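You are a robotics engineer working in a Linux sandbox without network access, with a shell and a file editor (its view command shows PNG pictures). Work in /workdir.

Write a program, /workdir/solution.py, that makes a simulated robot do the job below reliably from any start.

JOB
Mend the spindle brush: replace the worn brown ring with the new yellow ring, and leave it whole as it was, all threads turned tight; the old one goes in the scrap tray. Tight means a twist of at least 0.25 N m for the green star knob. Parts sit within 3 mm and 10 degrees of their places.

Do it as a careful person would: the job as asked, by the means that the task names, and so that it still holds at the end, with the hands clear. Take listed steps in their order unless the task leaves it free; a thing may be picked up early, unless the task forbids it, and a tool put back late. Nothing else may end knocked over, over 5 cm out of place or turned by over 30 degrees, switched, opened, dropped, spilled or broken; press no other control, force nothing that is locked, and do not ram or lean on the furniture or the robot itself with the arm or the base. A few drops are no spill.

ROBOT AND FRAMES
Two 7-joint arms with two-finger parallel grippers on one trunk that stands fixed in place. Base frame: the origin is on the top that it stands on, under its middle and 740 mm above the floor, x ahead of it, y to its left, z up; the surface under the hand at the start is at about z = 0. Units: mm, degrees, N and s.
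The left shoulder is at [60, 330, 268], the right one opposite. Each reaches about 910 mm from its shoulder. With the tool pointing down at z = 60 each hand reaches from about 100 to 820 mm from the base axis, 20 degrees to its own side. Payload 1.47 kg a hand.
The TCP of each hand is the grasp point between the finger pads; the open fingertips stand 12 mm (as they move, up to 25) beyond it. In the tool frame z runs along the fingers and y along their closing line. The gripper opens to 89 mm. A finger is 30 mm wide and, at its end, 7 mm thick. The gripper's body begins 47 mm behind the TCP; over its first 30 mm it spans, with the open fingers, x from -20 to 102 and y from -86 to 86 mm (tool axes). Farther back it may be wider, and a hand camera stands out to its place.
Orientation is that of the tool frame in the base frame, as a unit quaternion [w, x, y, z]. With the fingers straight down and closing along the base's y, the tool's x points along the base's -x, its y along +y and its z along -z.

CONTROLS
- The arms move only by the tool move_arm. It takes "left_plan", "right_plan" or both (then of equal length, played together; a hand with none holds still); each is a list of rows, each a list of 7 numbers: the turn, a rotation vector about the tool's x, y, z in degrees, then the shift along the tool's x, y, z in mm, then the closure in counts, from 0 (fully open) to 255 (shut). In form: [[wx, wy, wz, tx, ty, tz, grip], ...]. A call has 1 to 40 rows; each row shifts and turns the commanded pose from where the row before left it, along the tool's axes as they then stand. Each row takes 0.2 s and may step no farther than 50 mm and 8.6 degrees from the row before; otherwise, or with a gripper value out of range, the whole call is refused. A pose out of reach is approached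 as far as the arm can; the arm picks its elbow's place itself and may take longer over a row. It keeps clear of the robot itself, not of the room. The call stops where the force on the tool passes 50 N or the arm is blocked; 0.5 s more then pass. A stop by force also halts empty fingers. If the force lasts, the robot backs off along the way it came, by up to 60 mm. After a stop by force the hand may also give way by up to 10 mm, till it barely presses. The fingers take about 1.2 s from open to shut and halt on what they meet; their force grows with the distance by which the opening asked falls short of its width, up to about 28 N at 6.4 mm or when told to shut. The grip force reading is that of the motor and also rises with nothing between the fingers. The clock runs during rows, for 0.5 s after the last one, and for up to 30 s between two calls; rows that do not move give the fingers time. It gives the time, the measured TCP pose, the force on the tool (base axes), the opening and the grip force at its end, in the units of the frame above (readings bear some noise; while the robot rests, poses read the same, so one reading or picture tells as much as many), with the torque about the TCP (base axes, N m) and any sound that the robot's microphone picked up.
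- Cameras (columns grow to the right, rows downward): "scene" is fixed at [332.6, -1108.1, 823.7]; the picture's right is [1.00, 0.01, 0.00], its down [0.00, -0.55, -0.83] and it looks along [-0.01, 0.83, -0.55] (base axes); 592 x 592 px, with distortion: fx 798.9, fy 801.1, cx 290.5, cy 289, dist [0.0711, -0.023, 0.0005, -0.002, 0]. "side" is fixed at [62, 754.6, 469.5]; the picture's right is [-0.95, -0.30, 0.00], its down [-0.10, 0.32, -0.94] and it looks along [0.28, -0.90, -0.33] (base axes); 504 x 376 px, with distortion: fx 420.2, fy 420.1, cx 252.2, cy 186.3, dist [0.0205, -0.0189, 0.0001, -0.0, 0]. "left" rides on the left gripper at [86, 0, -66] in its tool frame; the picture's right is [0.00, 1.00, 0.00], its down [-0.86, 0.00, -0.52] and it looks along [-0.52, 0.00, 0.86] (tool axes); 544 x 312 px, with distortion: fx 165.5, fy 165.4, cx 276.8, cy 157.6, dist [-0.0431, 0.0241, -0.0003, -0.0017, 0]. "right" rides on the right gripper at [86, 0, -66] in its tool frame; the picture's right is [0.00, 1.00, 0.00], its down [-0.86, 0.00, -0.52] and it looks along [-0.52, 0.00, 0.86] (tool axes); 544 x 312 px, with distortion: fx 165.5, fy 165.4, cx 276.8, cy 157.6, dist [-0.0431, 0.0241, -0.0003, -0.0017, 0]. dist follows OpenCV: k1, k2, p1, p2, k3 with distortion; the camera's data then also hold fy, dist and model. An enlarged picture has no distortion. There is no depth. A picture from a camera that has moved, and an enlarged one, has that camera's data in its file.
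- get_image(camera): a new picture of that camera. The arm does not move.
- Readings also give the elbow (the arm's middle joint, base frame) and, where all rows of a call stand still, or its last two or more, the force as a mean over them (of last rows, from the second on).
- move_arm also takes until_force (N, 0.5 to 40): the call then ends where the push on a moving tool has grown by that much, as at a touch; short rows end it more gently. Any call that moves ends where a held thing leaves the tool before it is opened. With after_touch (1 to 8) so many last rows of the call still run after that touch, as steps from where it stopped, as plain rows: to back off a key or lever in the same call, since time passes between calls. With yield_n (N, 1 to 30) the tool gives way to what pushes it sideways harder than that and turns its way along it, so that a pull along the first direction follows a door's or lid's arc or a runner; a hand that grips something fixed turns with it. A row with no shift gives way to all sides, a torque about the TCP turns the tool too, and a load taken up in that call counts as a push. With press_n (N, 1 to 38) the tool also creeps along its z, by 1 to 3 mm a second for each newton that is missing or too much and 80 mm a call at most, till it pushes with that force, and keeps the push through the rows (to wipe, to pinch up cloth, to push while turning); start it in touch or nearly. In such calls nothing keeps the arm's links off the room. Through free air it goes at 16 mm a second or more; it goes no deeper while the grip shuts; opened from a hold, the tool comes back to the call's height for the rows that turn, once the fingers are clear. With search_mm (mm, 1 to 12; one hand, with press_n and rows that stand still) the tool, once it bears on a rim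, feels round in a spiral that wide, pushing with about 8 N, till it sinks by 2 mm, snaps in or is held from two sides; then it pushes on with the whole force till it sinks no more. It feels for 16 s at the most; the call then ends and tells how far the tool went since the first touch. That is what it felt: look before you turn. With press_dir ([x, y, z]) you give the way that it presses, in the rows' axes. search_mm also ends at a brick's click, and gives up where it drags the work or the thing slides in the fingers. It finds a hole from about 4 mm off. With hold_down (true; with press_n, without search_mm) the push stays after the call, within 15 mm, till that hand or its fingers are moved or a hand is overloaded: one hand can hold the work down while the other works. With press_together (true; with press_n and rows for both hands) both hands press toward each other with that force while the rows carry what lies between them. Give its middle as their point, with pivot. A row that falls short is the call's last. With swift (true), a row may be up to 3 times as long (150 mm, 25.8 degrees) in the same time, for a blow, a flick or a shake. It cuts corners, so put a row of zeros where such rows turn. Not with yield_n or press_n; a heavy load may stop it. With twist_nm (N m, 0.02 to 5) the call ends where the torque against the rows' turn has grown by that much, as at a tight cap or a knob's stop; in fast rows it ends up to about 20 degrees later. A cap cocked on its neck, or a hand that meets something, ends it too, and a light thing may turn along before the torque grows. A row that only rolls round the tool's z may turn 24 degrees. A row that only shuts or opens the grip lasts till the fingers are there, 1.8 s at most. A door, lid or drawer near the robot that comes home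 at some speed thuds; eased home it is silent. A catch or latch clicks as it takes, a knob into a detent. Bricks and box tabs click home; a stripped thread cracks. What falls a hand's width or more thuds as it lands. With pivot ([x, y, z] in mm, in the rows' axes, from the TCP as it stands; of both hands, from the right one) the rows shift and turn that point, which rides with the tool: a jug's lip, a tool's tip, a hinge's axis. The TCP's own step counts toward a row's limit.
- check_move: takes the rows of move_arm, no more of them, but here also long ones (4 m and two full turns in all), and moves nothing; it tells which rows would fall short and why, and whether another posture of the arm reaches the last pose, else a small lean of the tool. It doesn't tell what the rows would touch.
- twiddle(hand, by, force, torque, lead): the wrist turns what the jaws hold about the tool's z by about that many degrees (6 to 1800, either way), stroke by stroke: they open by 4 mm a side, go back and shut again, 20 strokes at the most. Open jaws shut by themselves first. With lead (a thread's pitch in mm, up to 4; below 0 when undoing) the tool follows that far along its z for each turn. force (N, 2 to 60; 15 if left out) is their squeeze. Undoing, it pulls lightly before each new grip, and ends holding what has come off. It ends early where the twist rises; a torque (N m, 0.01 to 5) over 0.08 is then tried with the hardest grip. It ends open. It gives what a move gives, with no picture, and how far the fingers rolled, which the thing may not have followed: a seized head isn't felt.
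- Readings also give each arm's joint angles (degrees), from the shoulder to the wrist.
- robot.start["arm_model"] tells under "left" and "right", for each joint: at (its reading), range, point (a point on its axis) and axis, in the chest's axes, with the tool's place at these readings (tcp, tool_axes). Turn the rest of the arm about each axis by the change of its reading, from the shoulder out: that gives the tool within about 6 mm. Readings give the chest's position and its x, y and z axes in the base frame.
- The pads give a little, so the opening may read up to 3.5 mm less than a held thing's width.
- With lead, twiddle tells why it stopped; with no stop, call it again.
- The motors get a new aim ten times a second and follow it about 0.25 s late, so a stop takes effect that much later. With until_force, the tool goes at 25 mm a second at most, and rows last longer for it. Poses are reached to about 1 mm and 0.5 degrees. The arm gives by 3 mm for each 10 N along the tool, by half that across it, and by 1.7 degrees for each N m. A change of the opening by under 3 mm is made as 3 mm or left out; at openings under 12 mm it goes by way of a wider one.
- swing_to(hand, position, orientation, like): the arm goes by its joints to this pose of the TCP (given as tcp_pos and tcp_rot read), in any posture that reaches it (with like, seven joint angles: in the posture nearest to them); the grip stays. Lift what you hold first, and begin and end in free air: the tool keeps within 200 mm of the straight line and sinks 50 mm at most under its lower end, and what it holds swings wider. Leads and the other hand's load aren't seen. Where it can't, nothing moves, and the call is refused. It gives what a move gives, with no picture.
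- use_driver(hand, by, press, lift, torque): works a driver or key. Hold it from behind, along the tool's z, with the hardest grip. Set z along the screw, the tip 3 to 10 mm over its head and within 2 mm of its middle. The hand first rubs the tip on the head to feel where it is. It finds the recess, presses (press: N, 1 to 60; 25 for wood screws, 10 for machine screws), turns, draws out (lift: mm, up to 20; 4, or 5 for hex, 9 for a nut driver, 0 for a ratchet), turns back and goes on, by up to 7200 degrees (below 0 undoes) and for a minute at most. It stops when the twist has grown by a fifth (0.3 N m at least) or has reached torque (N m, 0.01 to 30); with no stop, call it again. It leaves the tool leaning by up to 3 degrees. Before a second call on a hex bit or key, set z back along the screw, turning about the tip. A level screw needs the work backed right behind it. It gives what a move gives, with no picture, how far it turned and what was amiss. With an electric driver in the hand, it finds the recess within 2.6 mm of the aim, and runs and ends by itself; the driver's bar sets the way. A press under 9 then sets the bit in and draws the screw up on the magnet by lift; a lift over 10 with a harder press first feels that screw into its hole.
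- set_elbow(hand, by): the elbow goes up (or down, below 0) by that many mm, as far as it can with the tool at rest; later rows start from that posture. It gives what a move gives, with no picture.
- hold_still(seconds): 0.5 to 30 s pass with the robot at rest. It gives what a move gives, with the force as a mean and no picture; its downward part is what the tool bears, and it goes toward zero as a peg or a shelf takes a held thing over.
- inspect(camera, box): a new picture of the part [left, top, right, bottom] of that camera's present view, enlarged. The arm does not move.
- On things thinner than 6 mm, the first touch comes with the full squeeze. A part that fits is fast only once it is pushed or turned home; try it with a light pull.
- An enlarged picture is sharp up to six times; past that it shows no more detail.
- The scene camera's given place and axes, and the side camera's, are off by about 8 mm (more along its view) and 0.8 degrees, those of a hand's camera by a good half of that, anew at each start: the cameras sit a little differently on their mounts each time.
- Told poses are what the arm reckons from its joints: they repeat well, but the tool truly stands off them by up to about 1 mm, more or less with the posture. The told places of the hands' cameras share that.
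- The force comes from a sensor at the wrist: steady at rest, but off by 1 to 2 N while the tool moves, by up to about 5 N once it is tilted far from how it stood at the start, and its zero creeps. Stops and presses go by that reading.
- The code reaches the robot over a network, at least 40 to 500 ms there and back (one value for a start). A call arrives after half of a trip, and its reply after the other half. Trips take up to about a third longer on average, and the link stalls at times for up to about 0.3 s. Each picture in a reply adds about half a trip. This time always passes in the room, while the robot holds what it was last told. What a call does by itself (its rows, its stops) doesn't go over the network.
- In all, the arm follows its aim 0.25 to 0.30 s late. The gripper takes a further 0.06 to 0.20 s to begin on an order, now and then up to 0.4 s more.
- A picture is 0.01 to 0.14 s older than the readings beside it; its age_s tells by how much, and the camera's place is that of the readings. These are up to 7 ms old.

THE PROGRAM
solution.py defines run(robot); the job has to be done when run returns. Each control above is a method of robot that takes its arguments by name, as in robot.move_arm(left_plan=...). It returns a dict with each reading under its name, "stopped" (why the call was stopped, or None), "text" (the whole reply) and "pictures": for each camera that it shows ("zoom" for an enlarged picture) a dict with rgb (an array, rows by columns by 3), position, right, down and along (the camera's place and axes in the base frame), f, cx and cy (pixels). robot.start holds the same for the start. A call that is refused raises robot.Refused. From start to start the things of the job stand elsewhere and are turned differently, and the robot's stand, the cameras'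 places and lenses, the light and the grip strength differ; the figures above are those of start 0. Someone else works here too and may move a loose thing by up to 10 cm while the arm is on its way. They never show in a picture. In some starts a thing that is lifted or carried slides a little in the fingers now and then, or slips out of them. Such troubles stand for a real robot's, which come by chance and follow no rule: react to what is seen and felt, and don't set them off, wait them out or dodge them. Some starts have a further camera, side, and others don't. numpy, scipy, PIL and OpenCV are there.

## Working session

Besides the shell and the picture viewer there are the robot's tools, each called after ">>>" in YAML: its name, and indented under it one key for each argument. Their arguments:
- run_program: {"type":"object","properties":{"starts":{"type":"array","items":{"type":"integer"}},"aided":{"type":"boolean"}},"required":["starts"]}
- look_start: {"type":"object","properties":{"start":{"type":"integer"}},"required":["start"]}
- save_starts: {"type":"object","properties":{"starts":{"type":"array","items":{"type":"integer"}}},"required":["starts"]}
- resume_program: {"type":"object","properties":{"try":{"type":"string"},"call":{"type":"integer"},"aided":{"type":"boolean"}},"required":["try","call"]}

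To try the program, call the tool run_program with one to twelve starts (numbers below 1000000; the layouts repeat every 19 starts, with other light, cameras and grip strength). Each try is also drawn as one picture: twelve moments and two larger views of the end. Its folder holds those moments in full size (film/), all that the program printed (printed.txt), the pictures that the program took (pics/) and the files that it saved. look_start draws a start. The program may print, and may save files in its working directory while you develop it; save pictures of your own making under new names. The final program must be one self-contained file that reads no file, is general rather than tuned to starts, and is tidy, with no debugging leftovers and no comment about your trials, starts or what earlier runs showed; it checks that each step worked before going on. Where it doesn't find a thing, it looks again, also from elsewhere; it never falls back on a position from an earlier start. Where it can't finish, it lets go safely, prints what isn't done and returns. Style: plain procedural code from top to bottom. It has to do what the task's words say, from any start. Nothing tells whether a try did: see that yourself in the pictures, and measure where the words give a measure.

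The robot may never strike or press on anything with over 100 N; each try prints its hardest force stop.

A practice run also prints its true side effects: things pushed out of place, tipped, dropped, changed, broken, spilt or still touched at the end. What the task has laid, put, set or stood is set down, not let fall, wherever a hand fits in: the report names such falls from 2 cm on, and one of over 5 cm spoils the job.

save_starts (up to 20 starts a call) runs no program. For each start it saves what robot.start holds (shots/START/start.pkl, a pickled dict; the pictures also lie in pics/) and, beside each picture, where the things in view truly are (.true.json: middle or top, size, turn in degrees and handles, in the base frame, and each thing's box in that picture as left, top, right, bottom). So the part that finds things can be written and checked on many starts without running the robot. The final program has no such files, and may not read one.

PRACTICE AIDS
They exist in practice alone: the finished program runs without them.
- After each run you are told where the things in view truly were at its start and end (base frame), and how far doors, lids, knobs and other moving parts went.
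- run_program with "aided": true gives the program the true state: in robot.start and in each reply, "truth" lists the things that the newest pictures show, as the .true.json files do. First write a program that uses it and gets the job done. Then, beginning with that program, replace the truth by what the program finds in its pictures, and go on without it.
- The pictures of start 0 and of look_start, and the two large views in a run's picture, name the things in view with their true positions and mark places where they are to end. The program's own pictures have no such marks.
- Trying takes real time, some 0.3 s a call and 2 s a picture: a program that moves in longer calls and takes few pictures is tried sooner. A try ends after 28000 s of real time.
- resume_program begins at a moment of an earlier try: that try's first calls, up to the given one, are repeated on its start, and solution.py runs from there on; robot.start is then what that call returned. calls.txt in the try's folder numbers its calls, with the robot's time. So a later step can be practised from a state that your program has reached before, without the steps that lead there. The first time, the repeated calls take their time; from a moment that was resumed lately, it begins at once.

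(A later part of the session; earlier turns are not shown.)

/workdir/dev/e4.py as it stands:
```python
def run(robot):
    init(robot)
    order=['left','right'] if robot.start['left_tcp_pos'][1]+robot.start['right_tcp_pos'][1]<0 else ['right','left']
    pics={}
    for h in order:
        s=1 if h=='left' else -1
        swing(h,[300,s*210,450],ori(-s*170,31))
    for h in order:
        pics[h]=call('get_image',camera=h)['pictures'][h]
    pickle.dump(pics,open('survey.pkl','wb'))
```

>>> run_program:
  starts: [1,2,3,4,5,6,7,8,9,10,11,12]

```text
start 1: the program ran to its end; ended at 4 s after 4 calls; force stops 0; side effects: none; picture: runs/005_start1/film.png
truly, at the start (base frame, mm): black ring middle [223.0, -120.0, 32.0], turned -90.0 degrees; black ring middle [223.0, -120.0, 58.0], turned -90.0 degrees; yellow ring middle [259.0, -17.0, 8.0], turned -35.0 degrees; red spacer middle [223.0, -120.0, 97.0], turned -90.0 degrees; white ring middle [223.0, -120.0, 110.0], turned -90.0 degrees; red spacer middle [223.0, -120.0, 123.0], turned -90.0 degrees; white ring middle [223.0, -120.0, 136.0], turned -90.0 degrees; silver flange middle [223.0, -120.0, 149.0], turned -90.0 degrees; green star knob middle [223.0, -120.0, 164.0], turned -90.0 degrees; worn brown ring middle [223.0, -120.0, 84.0], turned -90.0 degrees; brush scrap top [250.0, 165.0, 4.0], turned -87.0 degrees; leaflet middle [556.0, -96.0, 133.0], turned -100.0 degrees
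truly, at the end (base frame, mm): black ring middle [223.0, -120.0, 32.0], turned -90.0 degrees; black ring middle [223.0, -120.0, 58.0], turned -90.0 degrees; yellow ring middle [259.0, -17.0, 8.0], turned -35.0 degrees; red spacer middle [223.0, -120.0, 97.0], turned -90.0 degrees; white ring middle [223.0, -120.0, 110.0], turned -90.0 degrees; red spacer middle [223.0, -120.0, 123.0], turned -90.0 degrees; white ring middle [223.0, -120.0, 136.0], turned -90.0 degrees; silver flange middle [223.0, -120.0, 149.0], turned -90.0 degrees; green star knob middle [223.0, -120.0, 164.0], turned -90.0 degrees; worn brown ring middle [223.0, -120.0, 84.0], turned -90.0 degrees; brush scrap top [250.0, 165.0, 4.0], turned -87.0 degrees; scrap tray middle [250.0, 165.0, 15.0], turned -87.0 degrees
swing [300 210 450] [  13.  -13.    0.   94.   15.  127. -151.] t 1.5 [299.9, 210.7, 450.0] [-0.263, -0.085, 0.961, -0.026] F [-1.9, -0.4, 0.0] M [0.04, -0.23, 0.0] w 88.9 0.0 J [14.0, -13.5, -0.7, 94.4, 14.7, 126.6, -150.6] None []
swing [ 300 -210  450] [  13.  -13.    0.   94.   15.  127. -151.] t 3.6 [300.7, -210.1, 450.2] [-0.266, 0.084, 0.96, 0.026] F [0.2, -0.1, -0.2] M [0.02, 0.03, -0.01] w 88.9 0.0 J [14.3, -13.0, -1.1, 93.9, 14.8, 126.9, -150.7] None []

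start 2: the program ran to its end; ended at 10 s after 4 calls; force stops 0; side effects: none; picture: runs/005_start2/film.png
truly, at the start (base frame, mm): black ring middle [223.0, -120.0, 32.0], turned -90.0 degrees; black ring middle [223.0, -120.0, 58.0], turned -90.0 degrees; yellow ring middle [114.0, -225.0, 8.0], turned 139.0 degrees; white ring middle [223.0, -120.0, 110.0], turned -90.0 degrees; red spacer middle [223.0, -120.0, 123.0], turned -90.0 degrees; white ring middle [223.0, -120.0, 136.0], turned -90.0 degrees; silver flange middle [223.0, -120.0, 149.0], turned -90.0 degrees; green star knob middle [223.0, -120.0, 164.0], turned -90.0 degrees; worn brown ring middle [223.0, -120.0, 84.0], turned -90.0 degrees; brush scrap top [250.0, 165.0, 4.0], turned -87.0 degrees; leaflet middle [505.0, 7.0, 133.0], turned -70.0 degrees
truly, at the end (base frame, mm): black ring middle [223.0, -120.0, 32.0], turned -90.0 degrees; black ring middle [223.0, -120.0, 58.0], turned -90.0 degrees; yellow ring middle [114.0, -225.0, 8.0], turned 139.0 degrees; white ring middle [223.0, -120.0, 110.0], turned -90.0 degrees; red spacer middle [223.0, -120.0, 123.0], turned -90.0 degrees; white ring middle [223.0, -120.0, 136.0], turned -90.0 degrees; silver flange middle [223.0, -120.0, 149.0], turned -90.0 degrees; green star knob middle [223.0, -120.0, 164.0], turned -90.0 degrees; worn brown ring middle [223.0, -120.0, 84.0], turned -90.0 degrees; brush scrap top [250.0, 165.0, 4.0], turned -87.0 degrees; scrap tray middle [250.0, 165.0, 15.0], turned -87.0 degrees
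swing [300 210 450] [  13.  -13.    0.   94.   15.  127. -151.] t 1.7 [300.4, 210.3, 450.0] [-0.264, -0.086, 0.96, -0.026] F [-0.2, 0.2, -0.1] M [-0.03, -0.01, 0.02] w 88.8 0.1 J [14.5, -13.3, -1.2, 94.2, 14.7, 126.7, -150.5] None []
swing [ 300 -210  450] [  13.  -13.    0.   94.   15.  127. -151.] t 8.6 [299.8, -209.8, 449.6] [-0.267, 0.084, 0.96, 0.022] F [0.1, 0.0, 0.0] M [-0.03, 0.02, -0.01] w 88.8 0.0 J [13.5, -13.0, -0.1, 94.0, 14.7, 127.1, -150.6] None []

start 3: the program ran to its end; ended at 9 s after 4 calls; force stops 0; side effects: none; picture: runs/005_start3/film.png
truly, at the start (base frame, mm): black ring middle [223.0, 130.0, 32.0], turned -90.0 degrees; black ring middle [223.0, 130.0, 58.0], turned -90.0 degrees; red spacer middle [223.0, 130.0, 71.0], turned -90.0 degrees; yellow ring middle [274.0, -61.0, 8.0], turned 77.0 degrees; red spacer middle [223.0, 130.0, 97.0], turned -90.0 degrees; white ring middle [223.0, 130.0, 110.0], turned -90.0 degrees; red spacer middle [223.0, 130.0, 123.0], turned -90.0 degrees; white ring middle [223.0, 130.0, 136.0], turned -90.0 degrees; silver flange middle [223.0, 130.0, 149.0], turned -90.0 degrees; green star knob middle [223.0, 130.0, 164.0], turned -90.0 degrees; worn brown ring middle [223.0, 130.0, 84.0], turned -90.0 degrees; brush scrap top [250.0, 415.0, 4.0], turned -87.0 degrees; leaflet middle [581.0, 30.0, 133.0], turned -88.0 degrees
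truly, at the end (base frame, mm): black ring middle [223.0, 130.0, 32.0], turned -90.0 degrees; black ring middle [223.0, 130.0, 58.0], turned -90.0 degrees; red spacer middle [223.0, 130.0, 71.0], turned -90.0 degrees; yellow ring middle [274.0, -61.0, 8.0], turned 77.0 degrees; red spacer middle [223.0, 130.0, 97.0], turned -90.0 degrees; white ring middle [223.0, 130.0, 110.0], turned -90.0 degrees; red spacer middle [223.0, 130.0, 123.0], turned -90.0 degrees; white ring middle [223.0, 130.0, 136.0], turned -90.0 degrees; silver flange middle [223.0, 130.0, 149.0], turned -90.0 degrees; green star knob middle [223.0, 130.0, 164.0], turned -90.0 degrees; worn brown ring middle [223.0, 130.0, 84.0], turned -90.0 degrees; brush scrap top [250.0, 415.0, 4.0], turned -87.0 degrees
swing [ 300 -210  450] [  13.  -13.    0.   94.   15.  127. -151.] t 1.6 [299.9, -210.1, 450.5] [-0.266, 0.086, 0.96, 0.024] F [-0.4, 0.0, 0.1] M [-0.01, -0.04, -0.02] w 89.0 0.0 J [14.2, -13.1, -0.8, 94.0, 14.7, 127.0, -150.4] None []
swing [300 210 450] [  13.  -13.    0.   94.   15.  127. -151.] t 8.3 [300.1, 210.0, 449.7] [-0.266, -0.083, 0.96, -0.024] F [0.3, 0.1, -0.1] M [-0.01, 0.06, 0.01] w 89.0 0.1 J [13.5, -13.1, -0.2, 94.0, 14.7, 127.0, -151.0] None []

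start 4: the program ran to its end; ended at 9 s after 4 calls; force stops 0; side effects: none; picture: runs/005_start4/film.png
truly, at the start (base frame, mm): black ring middle [173.0, 130.0, 32.0], turned -90.0 degrees; red spacer middle [173.0, 130.0, 45.0], turned -90.0 degrees; black ring middle [173.0, 130.0, 58.0], turned -90.0 degrees; red spacer middle [173.0, 130.0, 71.0], turned -90.0 degrees; yellow ring middle [236.0, 42.0, 8.0], turned 146.0 degrees; red spacer middle [173.0, 130.0, 97.0], turned -90.0 degrees; white ring middle [173.0, 130.0, 110.0], turned -90.0 degrees; red spacer middle [173.0, 130.0, 123.0], turned -90.0 degrees; white ring middle [173.0, 130.0, 136.0], turned -90.0 degrees; silver flange middle [173.0, 130.0, 149.0], turned -90.0 degrees; green star knob middle [173.0, 130.0, 164.0], turned -90.0 degrees; worn brown ring middle [173.0, 130.0, 84.0], turned -90.0 degrees; brush scrap top [200.0, 415.0, 4.0], turned -87.0 degrees; scrap tray middle [200.0, 415.0, 15.0], turned -87.0 degrees
truly, at the end (base frame, mm): black ring middle [173.0, 130.0, 32.0], turned -90.0 degrees; red spacer middle [173.0, 130.0, 45.0], turned -90.0 degrees; black ring middle [173.0, 130.0, 58.0], turned -90.0 degrees; red spacer middle [173.0, 130.0, 71.0], turned -90.0 degrees; yellow ring middle [236.0, 42.0, 8.0], turned 146.0 degrees; red spacer middle [173.0, 130.0, 97.0], turned -90.0 degrees; white ring middle [173.0, 130.0, 110.0], turned -90.0 degrees; red spacer middle [173.0, 130.0, 123.0], turned -90.0 degrees; white ring middle [173.0, 130.0, 136.0], turned -90.0 degrees; silver flange middle [173.0, 130.0, 149.0], turned -90.0 degrees; green star knob middle [173.0, 130.0, 164.0], turned -90.0 degrees; worn brown ring middle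 [173.0, 130.0, 84.0], turned -90.0 degrees; brush scrap top [200.0, 415.0, 4.0], turned -87.0 degrees; leaflet middle [525.0, 81.0, 133.0], turned -92.0 degrees
swing [ 300 -210  450] [  13.  -13.    0.   94.   15.  127. -151.] t 2.0 [299.7, -209.5, 450.3] [-0.264, 0.084, 0.961, 0.021] F [-0.4, -0.2, 0.0] M [0.06, -0.04, -0.01] w 88.8 0.1 J [14.3, -13.1, -0.6, 94.0, 14.4, 126.9, -150.4] None []
swing [300 210 450] [  13.  -13.    0.   94.   15.  127. -151.] t 8.5 [299.6, 209.7, 449.9] [-0.265, -0.085, 0.96, -0.024] F [0.1, -0.2, -0.2] M [0.01, 0.03, -0.02] w 88.8 0.0 J [13.3, -13.3, -0.1, 94.2, 14.8, 126.9, -150.7] None []

start 5: the program ran to its end; ended at 9 s after 4 calls; force stops 0; side effects: none; picture: runs/005_start5/film.png
truly, at the start (base frame, mm): black ring middle [223.0, 180.0, 32.0], turned -90.0 degrees; black ring middle [223.0, 180.0, 58.0], turned -90.0 degrees; yellow ring middle [83.0, 137.0, 8.0], turned -30.0 degrees; red spacer middle [223.0, 180.0, 97.0], turned -90.0 degrees; white ring middle [223.0, 180.0, 110.0], turned -90.0 degrees; red spacer middle [223.0, 180.0, 123.0], turned -90.0 degrees; white ring middle [223.0, 180.0, 136.0], turned -90.0 degrees; silver flange middle [223.0, 180.0, 149.0], turned -90.0 degrees; green star knob middle [223.0, 180.0, 164.0], turned -90.0 degrees; worn brown ring middle [223.0, 180.0, 84.0], turned -90.0 degrees; brush scrap top [250.0, 465.0, 4.0], turned -87.0 degrees; leaflet middle [567.0, 202.0, 133.0], turned -107.0 degrees; scrap tray middle [250.0, 465.0, 15.0], turned -87.0 degrees
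truly, at the end (base frame, mm): black ring middle [223.0, 180.0, 32.0], turned -90.0 degrees; black ring middle [223.0, 180.0, 58.0], turned -90.0 degrees; yellow ring middle [83.0, 137.0, 8.0], turned -30.0 degrees; red spacer middle [223.0, 180.0, 97.0], turned -90.0 degrees; white ring middle [223.0, 180.0, 110.0], turned -90.0 degrees; red spacer middle [223.0, 180.0, 123.0], turned -90.0 degrees; white ring middle [223.0, 180.0, 136.0], turned -90.0 degrees; silver flange middle [223.0, 180.0, 149.0], turned -90.0 degrees; green star knob middle [223.0, 180.0, 164.0], turned -90.0 degrees; worn brown ring middle [223.0, 180.0, 84.0], turned -90.0 degrees; brush scrap top [250.0, 465.0, 4.0], turned -87.0 degrees; leaflet middle [567.0, 202.0, 133.0], turned -107.0 degrees
swing [ 300 -210  450] [  13.  -13.    0.   94.   15.  127. -151.] t 1.7 [299.9, -210.4, 449.7] [-0.265, 0.084, 0.96, 0.025] F [0.4, -0.3, 0.8] M [0.03, -0.02, -0.03] w 88.8 0.0 J [14.8, -13.3, -1.3, 94.3, 14.6, 126.7, -150.6] None []
swing [300 210 450] [  13.  -13.    0.   94.   15.  127. -151.] t 8.3 [300.3, 209.9, 449.5] [-0.265, -0.083, 0.96, -0.023] F [0.1, 1.1, 0.8] M [-0.13, -0.03, 0.07] w 88.8 0.1 J [15.3, -13.1, -1.6, 94.1, 14.5, 126.8, -150.4] None []

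start 6: the program ran to its end; ended at 8 s after 4 calls; force stops 0; side effects: none; picture: runs/005_start6/film.png
truly, at the start (base frame, mm): black ring middle [223.0, 180.0, 32.0], turned -90.0 degrees; black ring middle [223.0, 180.0, 58.0], turned -90.0 degrees; yellow ring middle [56.0, 108.0, 8.0], turned 105.0 degrees; white ring middle [223.0, 180.0, 110.0], turned -90.0 degrees; white ring middle [223.0, 180.0, 136.0], turned -90.0 degrees; silver flange middle [223.0, 180.0, 149.0], turned -90.0 degrees; green star knob middle [223.0, 180.0, 164.0], turned -90.0 degrees; worn brown ring middle [223.0, 180.0, 84.0], turned -90.0 degrees; brush scrap top [250.0, 465.0, 4.0], turned -87.0 degrees; leaflet middle [484.0, 70.0, 133.0], turned -80.0 degrees; scrap tray middle [250.0, 465.0, 15.0], turned -87.0 degrees
truly, at the end (base frame, mm): black ring middle [223.0, 180.0, 32.0], turned -90.0 degrees; black ring middle [223.0, 180.0, 58.0], turned -90.0 degrees; yellow ring middle [56.0, 108.0, 8.0], turned 105.0 degrees; white ring middle [223.0, 180.0, 110.0], turned -90.0 degrees; white ring middle [223.0, 180.0, 136.0], turned -90.0 degrees; silver flange middle [223.0, 180.0, 149.0], turned -90.0 degrees; green star knob middle [223.0, 180.0, 164.0], turned -90.0 degrees; worn brown ring middle [223.0, 180.0, 84.0], turned -90.0 degrees; brush scrap top [250.0, 465.0, 4.0], turned -87.0 degrees; leaflet middle [484.0, 70.0, 133.0], turned -80.0 degrees
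swing [ 300 -210  450] [  13.  -13.    0.   94.   15.  127. -151.] t 1.5 [300.4, -210.4, 449.3] [-0.265, 0.084, 0.96, 0.023] F [0.3, -0.1, -0.2] M [0.02, 0.05, 0.02] w 88.9 0.0 J [14.7, -13.2, -1.2, 94.2, 14.5, 126.8, -150.6] None []
swing [300 210 450] [  13.  -13.    0.   94.   15.  127. -151.] t 8.2 [300.3, 209.5, 449.7] [-0.265, -0.085, 0.96, -0.023] F [-0.4, -0.2, -0.4] M [0.0, -0.03, 0.0] w 88.9 0.1 J [12.4, -13.0, 0.8, 94.0, 14.8, 127.0, -150.8] None []

start 7: the program ran to its end; ended at 10 s after 4 calls; force stops 0; side effects: none; picture: runs/005_start7/film.png
truly, at the start (base frame, mm): black ring middle [214.0, 182.0, 32.0], turned -135.0 degrees; black ring middle [214.0, 182.0, 58.0], turned -135.0 degrees; yellow ring middle [5.0, 213.0, 8.0], turned 122.0 degrees; white ring middle [214.0, 182.0, 110.0], turned -135.0 degrees; white ring middle [214.0, 182.0, 136.0], turned -135.0 degrees; silver flange middle [214.0, 182.0, 149.0], turned -135.0 degrees; green star knob middle [214.0, 182.0, 164.0], turned -135.0 degrees; worn brown ring middle [214.0, 182.0, 84.0], turned -135.0 degrees; brush scrap top [435.0, 364.0, 4.0], turned -132.0 degrees; leaflet middle [437.0, 10.0, 133.0], turned -133.0 degrees; scrap tray middle [435.0, 364.0, 15.0], turned -132.0 degrees
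truly, at the end (base frame, mm): black ring middle [214.0, 182.0, 32.0], turned -135.0 degrees; black ring middle [214.0, 182.0, 58.0], turned -135.0 degrees; yellow ring middle [5.0, 213.0, 8.0], turned 122.0 degrees; white ring middle [214.0, 182.0, 110.0], turned -135.0 degrees; white ring middle [214.0, 182.0, 136.0], turned -135.0 degrees; silver flange middle [214.0, 182.0, 149.0], turned -135.0 degrees; green star knob middle [214.0, 182.0, 164.0], turned -135.0 degrees; worn brown ring middle [214.0, 182.0, 84.0], turned -135.0 degrees; brush scrap top [435.0, 364.0, 4.0], turned -132.0 degrees; leaflet middle [437.0, 10.0, 133.0], turned -133.0 degrees
swing [ 300 -210  450] [  13.  -13.    0.   94.   15.  127. -151.] t 1.9 [300.4, -210.2, 450.0] [-0.266, 0.084, 0.96, 0.025] F [-0.6, -0.3, -0.2] M [0.05, -0.05, -0.03] w 88.7 0.0 J [14.1, -13.0, -0.9, 93.9, 14.8, 127.0, -150.6] None []
swing [300 210 450] [  13.  -13.    0.   94.   15.  127. -151.] t 8.7 [300.1, 210.0, 449.7] [-0.266, -0.086, 0.96, -0.025] F [1.0, -0.9, -0.9] M [0.1, 0.2, -0.08] w 88.7 0.0 J [12.8, -13.0, 0.2, 94.1, 14.9, 127.0, -150.7] None []

start 8: the program ran to its end; ended at 5 s after 4 calls; force stops 0; side effects: none; picture: runs/005_start8/film.png
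truly, at the start (base frame, mm): black ring middle [223.0, -120.0, 32.0], turned -90.0 degrees; black ring middle [223.0, -120.0, 58.0], turned -90.0 degrees; yellow ring middle [224.0, -245.0, 8.0], turned 175.0 degrees; red spacer middle [223.0, -120.0, 97.0], turned -90.0 degrees; white ring middle [223.0, -120.0, 110.0], turned -90.0 degrees; red spacer middle [223.0, -120.0, 123.0], turned -90.0 degrees; white ring middle [223.0, -120.0, 136.0], turned -90.0 degrees; silver flange middle [223.0, -120.0, 149.0], turned -90.0 degrees; green star knob middle [223.0, -120.0, 164.0], turned -90.0 degrees; worn brown ring middle [223.0, -120.0, 84.0], turned -90.0 degrees; brush scrap top [250.0, 165.0, 4.0], turned -87.0 degrees; leaflet middle [543.0, -142.0, 133.0], turned -90.0 degrees; scrap tray middle [250.0, 165.0, 15.0], turned -87.0 degrees
truly, at the end (base frame, mm): black ring middle [223.0, -120.0, 32.0], turned -90.0 degrees; black ring middle [223.0, -120.0, 58.0], turned -90.0 degrees; yellow ring middle [224.0, -245.0, 8.0], turned 175.0 degrees; red spacer middle [223.0, -120.0, 97.0], turned -90.0 degrees; white ring middle [223.0, -120.0, 110.0], turned -90.0 degrees; red spacer middle [223.0, -120.0, 123.0], turned -90.0 degrees; white ring middle [223.0, -120.0, 136.0], turned -90.0 degrees; silver flange middle [223.0, -120.0, 149.0], turned -90.0 degrees; green star knob middle [223.0, -120.0, 164.0], turned -90.0 degrees; worn brown ring middle [223.0, -120.0, 84.0], turned -90.0 degrees; brush scrap top [250.0, 165.0, 4.0], turned -87.0 degrees; leaflet middle [543.0, -142.0, 133.0], turned -90.0 degrees; scrap tray middle [250.0, 165.0, 15.0], turned -87.0 degrees
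swing [300 210 450] [  13.  -13.    0.   94.   15.  127. -151.] t 1.7 [300.3, 210.5, 450.5] [-0.264, -0.084, 0.961, -0.022] F [-0.7, -0.8, 1.3] M [0.13, -0.18, -0.07] w 88.8 0.1 J [14.8, -13.1, -1.2, 93.8, 14.4, 127.0, -150.4] None []
swing [ 300 -210  450] [  13.  -13.    0.   94.   15.  127. -151.] t 3.8 [300.4, -210.5, 449.7] [-0.265, 0.084, 0.96, 0.023] F [-0.2, -0.1, -0.2] M [0.02, -0.01, -0.02] w 88.8 0.1 J [13.9, -13.2, -0.6, 94.1, 14.6, 126.8, -150.7] None []

start 9: the program ran to its end; ended at 9 s after 4 calls; force stops 0; side effects: none; picture: runs/005_start9/film.png
truly, at the start (base frame, mm): black ring middle [173.0, 230.0, 32.0], turned -90.0 degrees; black ring middle [173.0, 230.0, 58.0], turned -90.0 degrees; yellow ring middle [68.0, 80.0, 8.0], turned 96.0 degrees; white ring middle [173.0, 230.0, 110.0], turned -90.0 degrees; red spacer middle [173.0, 230.0, 123.0], turned -90.0 degrees; white ring middle [173.0, 230.0, 136.0], turned -90.0 degrees; silver flange middle [173.0, 230.0, 149.0], turned -90.0 degrees; green star knob middle [173.0, 230.0, 164.0], turned -90.0 degrees; worn brown ring middle [173.0, 230.0, 84.0], turned -90.0 degrees; brush scrap top [200.0, 515.0, 4.0], turned -87.0 degrees; leaflet middle [535.0, 117.0, 133.0], turned -89.0 degrees; scrap tray middle [200.0, 515.0, 15.0], turned -87.0 degrees
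truly, at the end (base frame, mm): black ring middle [173.0, 230.0, 32.0], turned -90.0 degrees; black ring middle [173.0, 230.0, 58.0], turned -90.0 degrees; yellow ring middle [68.0, 80.0, 8.0], turned 96.0 degrees; white ring middle [173.0, 230.0, 110.0], turned -90.0 degrees; red spacer middle [173.0, 230.0, 123.0], turned -90.0 degrees; white ring middle [173.0, 230.0, 136.0], turned -90.0 degrees; silver flange middle [173.0, 230.0, 149.0], turned -90.0 degrees; green star knob middle [173.0, 230.0, 164.0], turned -90.0 degrees; worn brown ring middle [173.0, 230.0, 84.0], turned -90.0 degrees; brush scrap top [200.0, 515.0, 4.0], turned -87.0 degrees; leaflet middle [535.0, 117.0, 133.0], turned -89.0 degrees
swing [ 300 -210  450] [  13.  -13.    0.   94.   15.  127. -151.] t 1.6 [300.2, -210.8, 450.6] [-0.264, 0.083, 0.961, 0.026] F [0.0, -0.1, 0.9] M [0.05, -0.04, 0.01] w 88.7 0.0 J [13.9, -13.3, -0.7, 94.1, 14.7, 126.8, -151.0] None []
swing [300 210 450] [  13.  -13.    0.   94.   15.  127. -151.] t 8.2 [299.9, 209.7, 450.0] [-0.266, -0.086, 0.96, -0.021] F [0.5, -0.7, 0.8] M [0.1, 0.01, -0.07] w 88.7 0.1 J [13.4, -13.0, 0.1, 94.0, 14.6, 127.1, -150.5] None []

start 10: the program ran to its end; ended at 4 s after 4 calls; force stops 0; side effects: none; picture: runs/005_start10/film.png
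truly, at the start (base frame, mm): black ring middle [223.0, 30.0, 32.0], turned -90.0 degrees; black ring middle [223.0, 30.0, 58.0], turned -90.0 degrees; yellow ring middle [152.0, -139.0, 8.0], turned 95.0 degrees; white ring middle [223.0, 30.0, 110.0], turned -90.0 degrees; white ring middle [223.0, 30.0, 136.0], turned -90.0 degrees; silver flange middle [223.0, 30.0, 149.0], turned -90.0 degrees; green star knob middle [223.0, 30.0, 164.0], turned -90.0 degrees; worn brown ring middle [223.0, 30.0, 84.0], turned -90.0 degrees; brush scrap top [250.0, 315.0, 4.0], turned -87.0 degrees; leaflet middle [585.0, 125.0, 133.0], turned -86.0 degrees; scrap tray middle [250.0, 315.0, 15.0], turned -87.0 degrees
truly, at the end (base frame, mm): black ring middle [223.0, 30.0, 32.0], turned -90.0 degrees; black ring middle [223.0, 30.0, 58.0], turned -90.0 degrees; yellow ring middle [152.0, -139.0, 8.0], turned 95.0 degrees; white ring middle [223.0, 30.0, 110.0], turned -90.0 degrees; white ring middle [223.0, 30.0, 136.0], turned -90.0 degrees; silver flange middle [223.0, 30.0, 149.0], turned -90.0 degrees; green star knob middle [223.0, 30.0, 164.0], turned -90.0 degrees; worn brown ring middle [223.0, 30.0, 84.0], turned -90.0 degrees; brush scrap top [250.0, 315.0, 4.0], turned -87.0 degrees
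swing [ 300 -210  450] [  13.  -13.    0.   94.   15.  127. -151.] t 1.6 [300.3, -210.0, 449.9] [-0.265, 0.086, 0.96, 0.023] F [0.1, 0.4, -0.1] M [-0.07, -0.01, 0.02] w 88.8 0.1 J [14.5, -13.1, -1.0, 94.1, 14.6, 126.9, -150.3] None []
swing [300 210 450] [  13.  -13.    0.   94.   15.  127. -151.] t 3.7 [300.1, 209.9, 450.4] [-0.265, -0.082, 0.961, -0.023] F [-0.5, -0.1, 0.5] M [0.02, -0.13, -0.01] w 88.8 0.0 J [14.1, -13.1, -0.7, 94.0, 14.6, 127.0, -150.8] None []

start 11: the program ran to its end; ended at 9 s after 4 calls; force stops 0; side effects: none; picture: runs/005_start11/film.png
truly, at the start (base frame, mm): black ring middle [223.0, 80.0, 32.0], turned -90.0 degrees; red spacer middle [223.0, 80.0, 45.0], turned -90.0 degrees; black ring middle [223.0, 80.0, 58.0], turned -90.0 degrees; yellow ring middle [122.0, -191.0, 8.0], turned -108.0 degrees; red spacer middle [223.0, 80.0, 97.0], turned -90.0 degrees; white ring middle [223.0, 80.0, 110.0], turned -90.0 degrees; red spacer middle [223.0, 80.0, 123.0], turned -90.0 degrees; white ring middle [223.0, 80.0, 136.0], turned -90.0 degrees; silver flange middle [223.0, 80.0, 149.0], turned -90.0 degrees; green star knob middle [223.0, 80.0, 164.0], turned -90.0 degrees; worn brown ring middle [223.0, 80.0, 84.0], turned -90.0 degrees; brush scrap top [250.0, 365.0, 4.0], turned -87.0 degrees; leaflet middle [498.0, -34.0, 133.0], turned -87.0 degrees
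truly, at the end (base frame, mm): black ring middle [223.0, 80.0, 32.0], turned -90.0 degrees; red spacer middle [223.0, 80.0, 45.0], turned -90.0 degrees; black ring middle [223.0, 80.0, 58.0], turned -90.0 degrees; yellow ring middle [122.0, -191.0, 8.0], turned -108.0 degrees; red spacer middle [223.0, 80.0, 97.0], turned -90.0 degrees; white ring middle [223.0, 80.0, 110.0], turned -90.0 degrees; red spacer middle [223.0, 80.0, 123.0], turned -90.0 degrees; white ring middle [223.0, 80.0, 136.0], turned -90.0 degrees; silver flange middle [223.0, 80.0, 149.0], turned -90.0 degrees; green star knob middle [223.0, 80.0, 164.0], turned -90.0 degrees; worn brown ring middle [223.0, 80.0, 84.0], turned -90.0 degrees; brush scrap top [250.0, 365.0, 4.0], turned -87.0 degrees; leaflet middle [498.0, -34.0, 133.0], turned -87.0 degrees
swing [ 300 -210  450] [  13.  -13.    0.   94.   15.  127. -151.] t 1.7 [300.0, -210.2, 449.9] [-0.264, 0.086, 0.961, 0.023] F [-0.3, -0.2, -0.2] M [0.03, -0.02, -0.02] w 88.7 0.1 J [14.6, -13.2, -1.1, 94.1, 14.5, 126.8, -150.4] None []
swing [300 210 450] [  13.  -13.    0.   94.   15.  127. -151.] t 8.5 [299.6, 209.9, 450.0] [-0.265, -0.085, 0.96, -0.023] F [-0.1, -0.2, -0.7] M [0.02, 0.06, -0.04] w 88.7 0.1 J [13.5, -13.3, -0.2, 94.2, 14.7, 126.9, -150.6] None []

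start 12: the program ran to its end; ended at 9 s after 4 calls; force stops 0; side effects: none; picture: runs/005_start12/film.png
truly, at the start (base frame, mm): black ring middle [223.0, 80.0, 32.0], turned -90.0 degrees; black ring middle [223.0, 80.0, 58.0], turned -90.0 degrees; yellow ring middle [378.0, 14.0, 8.0], turned 179.0 degrees; white ring middle [223.0, 80.0, 110.0], turned -90.0 degrees; white ring middle [223.0, 80.0, 136.0], turned -90.0 degrees; silver flange middle [223.0, 80.0, 149.0], turned -90.0 degrees; green star knob middle [223.0, 80.0, 164.0], turned -90.0 degrees; worn brown ring middle [223.0, 80.0, 84.0], turned -90.0 degrees; brush scrap top [250.0, 365.0, 4.0], turned -87.0 degrees; leaflet middle [575.0, 97.0, 133.0], turned -104.0 degrees; scrap tray middle [250.0, 365.0, 15.0], turned -87.0 degrees
truly, at the end (base frame, mm): black ring middle [223.0, 80.0, 32.0], turned -90.0 degrees; black ring middle [223.0, 80.0, 58.0], turned -90.0 degrees; yellow ring middle [378.0, 14.0, 8.0], turned 179.0 degrees; white ring middle [223.0, 80.0, 110.0], turned -90.0 degrees; white ring middle [223.0, 80.0, 136.0], turned -90.0 degrees; silver flange middle [223.0, 80.0, 149.0], turned -90.0 degrees; green star knob middle [223.0, 80.0, 164.0], turned -90.0 degrees; worn brown ring middle [223.0, 80.0, 84.0], turned -90.0 degrees; brush scrap top [250.0, 365.0, 4.0], turned -87.0 degrees
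swing [ 300 -210  450] [  13.  -13.    0.   94.   15.  127. -151.] t 1.6 [300.2, -210.1, 450.2] [-0.264, 0.085, 0.96, 0.024] F [0.8, 0.1, -0.5] M [-0.02, 0.14, 0.02] w 88.8 0.0 J [14.4, -13.1, -1.0, 94.0, 14.7, 126.8, -150.4] None []
swing [300 210 450] [  13.  -13.    0.   94.   15.  127. -151.] t 8.3 [300.3, 209.8, 450.7] [-0.266, -0.085, 0.96, -0.022] F [0.0, 0.0, -0.4] M [-0.01, 0.03, 0.0] w 88.8 0.1 J [15.9, -13.0, -2.1, 93.9, 14.5, 126.9, -150.0] None []
```

```bash
cd /workdir; ls runs; ls -l --time-style=full-iso runs/*/printed.txt | cut -c30-; for d in $(ls -d runs/* | tail -12); do echo $d; cut -c1-250 $d/printed.txt; done
```

```text
002_start0
003_start0
004_start0
005_start1
005_start10
005_start11
005_start12
005_start2
005_start3
005_start4
005_start5
005_start6
005_start7
005_start8
005_start9
 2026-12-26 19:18:15.198753522 +0000 runs/002_start0/printed.txt
 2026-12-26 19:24:54.298735599 +0000 runs/003_start0/printed.txt
 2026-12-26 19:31:30.450717809 +0000 runs/004_start0/printed.txt
 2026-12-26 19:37:46.994700898 +0000 runs/005_start1/printed.txt
 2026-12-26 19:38:40.822698481 +0000 runs/005_start10/printed.txt
 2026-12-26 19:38:44.670698308 +0000 runs/005_start11/printed.txt
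 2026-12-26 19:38:19.122699456 +0000 runs/005_start12/printed.txt
 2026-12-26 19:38:19.030699460 +0000 runs/005_start2/printed.txt
 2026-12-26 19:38:17.626699523 +0000 runs/005_start3/printed.txt
 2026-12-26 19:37:53.330700614 +0000 runs/005_start4/printed.txt
 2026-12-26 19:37:51.934700677 +0000 runs/005_start5/printed.txt
 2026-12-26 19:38:16.554699571 +0000 runs/005_start6/printed.txt
 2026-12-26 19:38:42.634698400 +0000 runs/005_start7/printed.txt
 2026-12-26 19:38:39.818698526 +0000 runs/005_start8/printed.txt
 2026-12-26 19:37:52.098700669 +0000 runs/005_start9/printed.txt
runs/005_start1
swing [300 210 450] [  13.  -13.    0.   94.   15.  127. -151.] t 1.5 [299.9, 210.7, 450.0] [-0.263, -0.085, 0.961, -0.026] F [-1.9, -0.4, 0.0] M [0.04, -0.23, 0.0] w 88.9 0.0 J [14.0, -13.5, -0.7, 94.4, 14.7, 126.6, -150.6] None []
swing [ 300 -210  450] [  13.  -13.    0.   94.   15.  127. -151.] t 3.6 [300.7, -210.1, 450.2] [-0.266, 0.084, 0.96, 0.026] F [0.2, -0.1, -0.2] M [0.02, 0.03, -0.01] w 88.9 0.0 J [14.3, -13.0, -1.1, 93.9, 14.8, 126.9, -150.7] None []
runs/005_start10
swing [ 300 -210  450] [  13.  -13.    0.   94.   15.  127. -151.] t 1.6 [300.3, -210.0, 449.9] [-0.265, 0.086, 0.96, 0.023] F [0.1, 0.4, -0.1] M [-0.07, -0.01, 0.02] w 88.8 0.1 J [14.5, -13.1, -1.0, 94.1, 14.6, 126.9, -150.3] None []
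swing [300 210 450] [  13.  -13.    0.   94.   15.  127. -151.] t 3.7 [300.1, 209.9, 450.4] [-0.265, -0.082, 0.961, -0.023] F [-0.5, -0.1, 0.5] M [0.02, -0.13, -0.01] w 88.8 0.0 J [14.1, -13.1, -0.7, 94.0, 14.6, 127.0, -150.8] None []
runs/005_start11
swing [ 300 -210  450] [  13.  -13.    0.   94.   15.  127. -151.] t 1.7 [300.0, -210.2, 449.9] [-0.264, 0.086, 0.961, 0.023] F [-0.3, -0.2, -0.2] M [0.03, -0.02, -0.02] w 88.7 0.1 J [14.6, -13.2, -1.1, 94.1, 14.5, 126.8, -150.4] None []
swing [300 210 450] [  13.  -13.    0.   94.   15.  127. -151.] t 8.5 [299.6, 209.9, 450.0] [-0.265, -0.085, 0.96, -0.023] F [-0.1, -0.2, -0.7] M [0.02, 0.06, -0.04] w 88.7 0.1 J [13.5, -13.3, -0.2, 94.2, 14.7, 126.9, -150.6] None []
runs/005_start12
swing [ 300 -210  450] [  13.  -13.    0.   94.   15.  127. -151.] t 1.6 [300.2, -210.1, 450.2] [-0.264, 0.085, 0.96, 0.024] F [0.8, 0.1, -0.5] M [-0.02, 0.14, 0.02] w 88.8 0.0 J [14.4, -13.1, -1.0, 94.0, 14.7, 126.8, -150.4] None []
swing [300 210 450] [  13.  -13.    0.   94.   15.  127. -151.] t 8.3 [300.3, 209.8, 450.7] [-0.266, -0.085, 0.96, -0.022] F [0.0, 0.0, -0.4] M [-0.01, 0.03, 0.0] w 88.8 0.1 J [15.9, -13.0, -2.1, 93.9, 14.5, 126.9, -150.0] None []
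runs/005_start2
swing [300 210 450] [  13.  -13.    0.   94.   15.  127. -151.] t 1.7 [300.4, 210.3, 450.0] [-0.264, -0.086, 0.96, -0.026] F [-0.2, 0.2, -0.1] M [-0.03, -0.01, 0.02] w 88.8 0.1 J [14.5, -13.3, -1.2, 94.2, 14.7, 126.7, -150.5] None []
swing [ 300 -210  450] [  13.  -13.    0.   94.   15.  127. -151.] t 8.6 [299.8, -209.8, 449.6] [-0.267, 0.084, 0.96, 0.022] F [0.1, 0.0, 0.0] M [-0.03, 0.02, -0.01] w 88.8 0.0 J [13.5, -13.0, -0.1, 94.0, 14.7, 127.1, -150.6] None []
runs/005_start3
swing [ 300 -210  450] [  13.  -13.    0.   94.   15.  127. -151.] t 1.6 [299.9, -210.1, 450.5] [-0.266, 0.086, 0.96, 0.024] F [-0.4, 0.0, 0.1] M [-0.01, -0.04, -0.02] w 89.0 0.0 J [14.2, -13.1, -0.8, 94.0, 14.7, 127.0, -150.4] None []
swing [300 210 450] [  13.  -13.    0.   94.   15.  127. -151.] t 8.3 [300.1, 210.0, 449.7] [-0.266, -0.083, 0.96, -0.024] F [0.3, 0.1, -0.1] M [-0.01, 0.06, 0.01] w 89.0 0.1 J [13.5, -13.1, -0.2, 94.0, 14.7, 127.0, -151.0] None []
runs/005_start4
swing [ 300 -210  450] [  13.  -13.    0.   94.   15.  127. -151.] t 2.0 [299.7, -209.5, 450.3] [-0.264, 0.084, 0.961, 0.021] F [-0.4, -0.2, 0.0] M [0.06, -0.04, -0.01] w 88.8 0.1 J [14.3, -13.1, -0.6, 94.0, 14.4, 126.9, -150.4] None []
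swing [300 210 450] [  13.  -13.    0.   94.   15.  127. -151.] t 8.5 [299.6, 209.7, 449.9] [-0.265, -0.085, 0.96, -0.024] F [0.1, -0.2, -0.2] M [0.01, 0.03, -0.02] w 88.8 0.0 J [13.3, -13.3, -0.1, 94.2, 14.8, 126.9, -150.7] None []
runs/005_start5
swing [ 300 -210  450] [  13.  -13.    0.   94.   15.  127. -151.] t 1.7 [299.9, -210.4, 449.7] [-0.265, 0.084, 0.96, 0.025] F [0.4, -0.3, 0.8] M [0.03, -0.02, -0.03] w 88.8 0.0 J [14.8, -13.3, -1.3, 94.3, 14.6, 126.7, -150.6] None []
swing [300 210 450] [  13.  -13.    0.   94.   15.  127. -151.] t 8.3 [300.3, 209.9, 449.5] [-0.265, -0.083, 0.96, -0.023] F [0.1, 1.1, 0.8] M [-0.13, -0.03, 0.07] w 88.8 0.1 J [15.3, -13.1, -1.6, 94.1, 14.5, 126.8, -150.4] None []
runs/005_start6
swing [ 300 -210  450] [  13.  -13.    0.   94.   15.  127. -151.] t 1.5 [300.4, -210.4, 449.3] [-0.265, 0.084, 0.96, 0.023] F [0.3, -0.1, -0.2] M [0.02, 0.05, 0.02] w 88.9 0.0 J [14.7, -13.2, -1.2, 94.2, 14.5, 126.8, -150.6] None []
swing [300 210 450] [  13.  -13.    0.   94.   15.  127. -151.] t 8.2 [300.3, 209.5, 449.7] [-0.265, -0.085, 0.96, -0.023] F [-0.4, -0.2, -0.4] M [0.0, -0.03, 0.0] w 88.9 0.1 J [12.4, -13.0, 0.8, 94.0, 14.8, 127.0, -150.8] None []
runs/005_start7
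swing [ 300 -210  450] [  13.  -13.    0.   94.   15.  127. -151.] t 1.9 [300.4, -210.2, 450.0] [-0.266, 0.084, 0.96, 0.025] F [-0.6, -0.3, -0.2] M [0.05, -0.05, -0.03] w 88.7 0.0 J [14.1, -13.0, -0.9, 93.9, 14.8, 127.0, -150.6] None []
swing [300 210 450] [  13.  -13.    0.   94.   15.  127. -151.] t 8.7 [300.1, 210.0, 449.7] [-0.266, -0.086, 0.96, -0.025] F [1.0, -0.9, -0.9] M [0.1, 0.2, -0.08] w 88.7 0.0 J [12.8, -13.0, 0.2, 94.1, 14.9, 127.0, -150.7] None []
runs/005_start8
swing [300 210 450] [  13.  -13.    0.   94.   15.  127. -151.] t 1.7 [300.3, 210.5, 450.5] [-0.264, -0.084, 0.961, -0.022] F [-0.7, -0.8, 1.3] M [0.13, -0.18, -0.07] w 88.8 0.1 J [14.8, -13.1, -1.2, 93.8, 14.4, 127.0, -150.4] None []
swing [ 300 -210  450] [  13.  -13.    0.   94.   15.  127. -151.] t 3.8 [300.4, -210.5, 449.7] [-0.265, 0.084, 0.96, 0.023] F [-0.2, -0.1, -0.2] M [0.02, -0.01, -0.02] w 88.8 0.1 J [13.9, -13.2, -0.6, 94.1, 14.6, 126.8, -150.7] None []
runs/005_start9
swing [ 300 -210  450] [  13.  -13.    0.   94.   15.  127. -151.] t 1.6 [300.2, -210.8, 450.6] [-0.264, 0.083, 0.961, 0.026] F [0.0, -0.1, 0.9] M [0.05, -0.04, 0.01] w 88.7 0.0 J [13.9, -13.3, -0.7, 94.1, 14.7, 126.8, -151.0] None []
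swing [300 210 450] [  13.  -13.    0.   94.   15.  127. -151.] t 8.2 [299.9, 209.7, 450.0] [-0.266, -0.086, 0.96, -0.021] F [0.5, -0.7, 0.8] M [0.1, 0.01, -0.07] w 88.7 0.1 J [13.4, -13.0, 0.1, 94.0, 14.6, 127.1, -150.5] None []
```

```bash
cd /workdir; (cat dev/lib0.py dev/kin.py dev/e4.py; echo "def show(*a): pass") > solution.py
```

```text
(no output)
```

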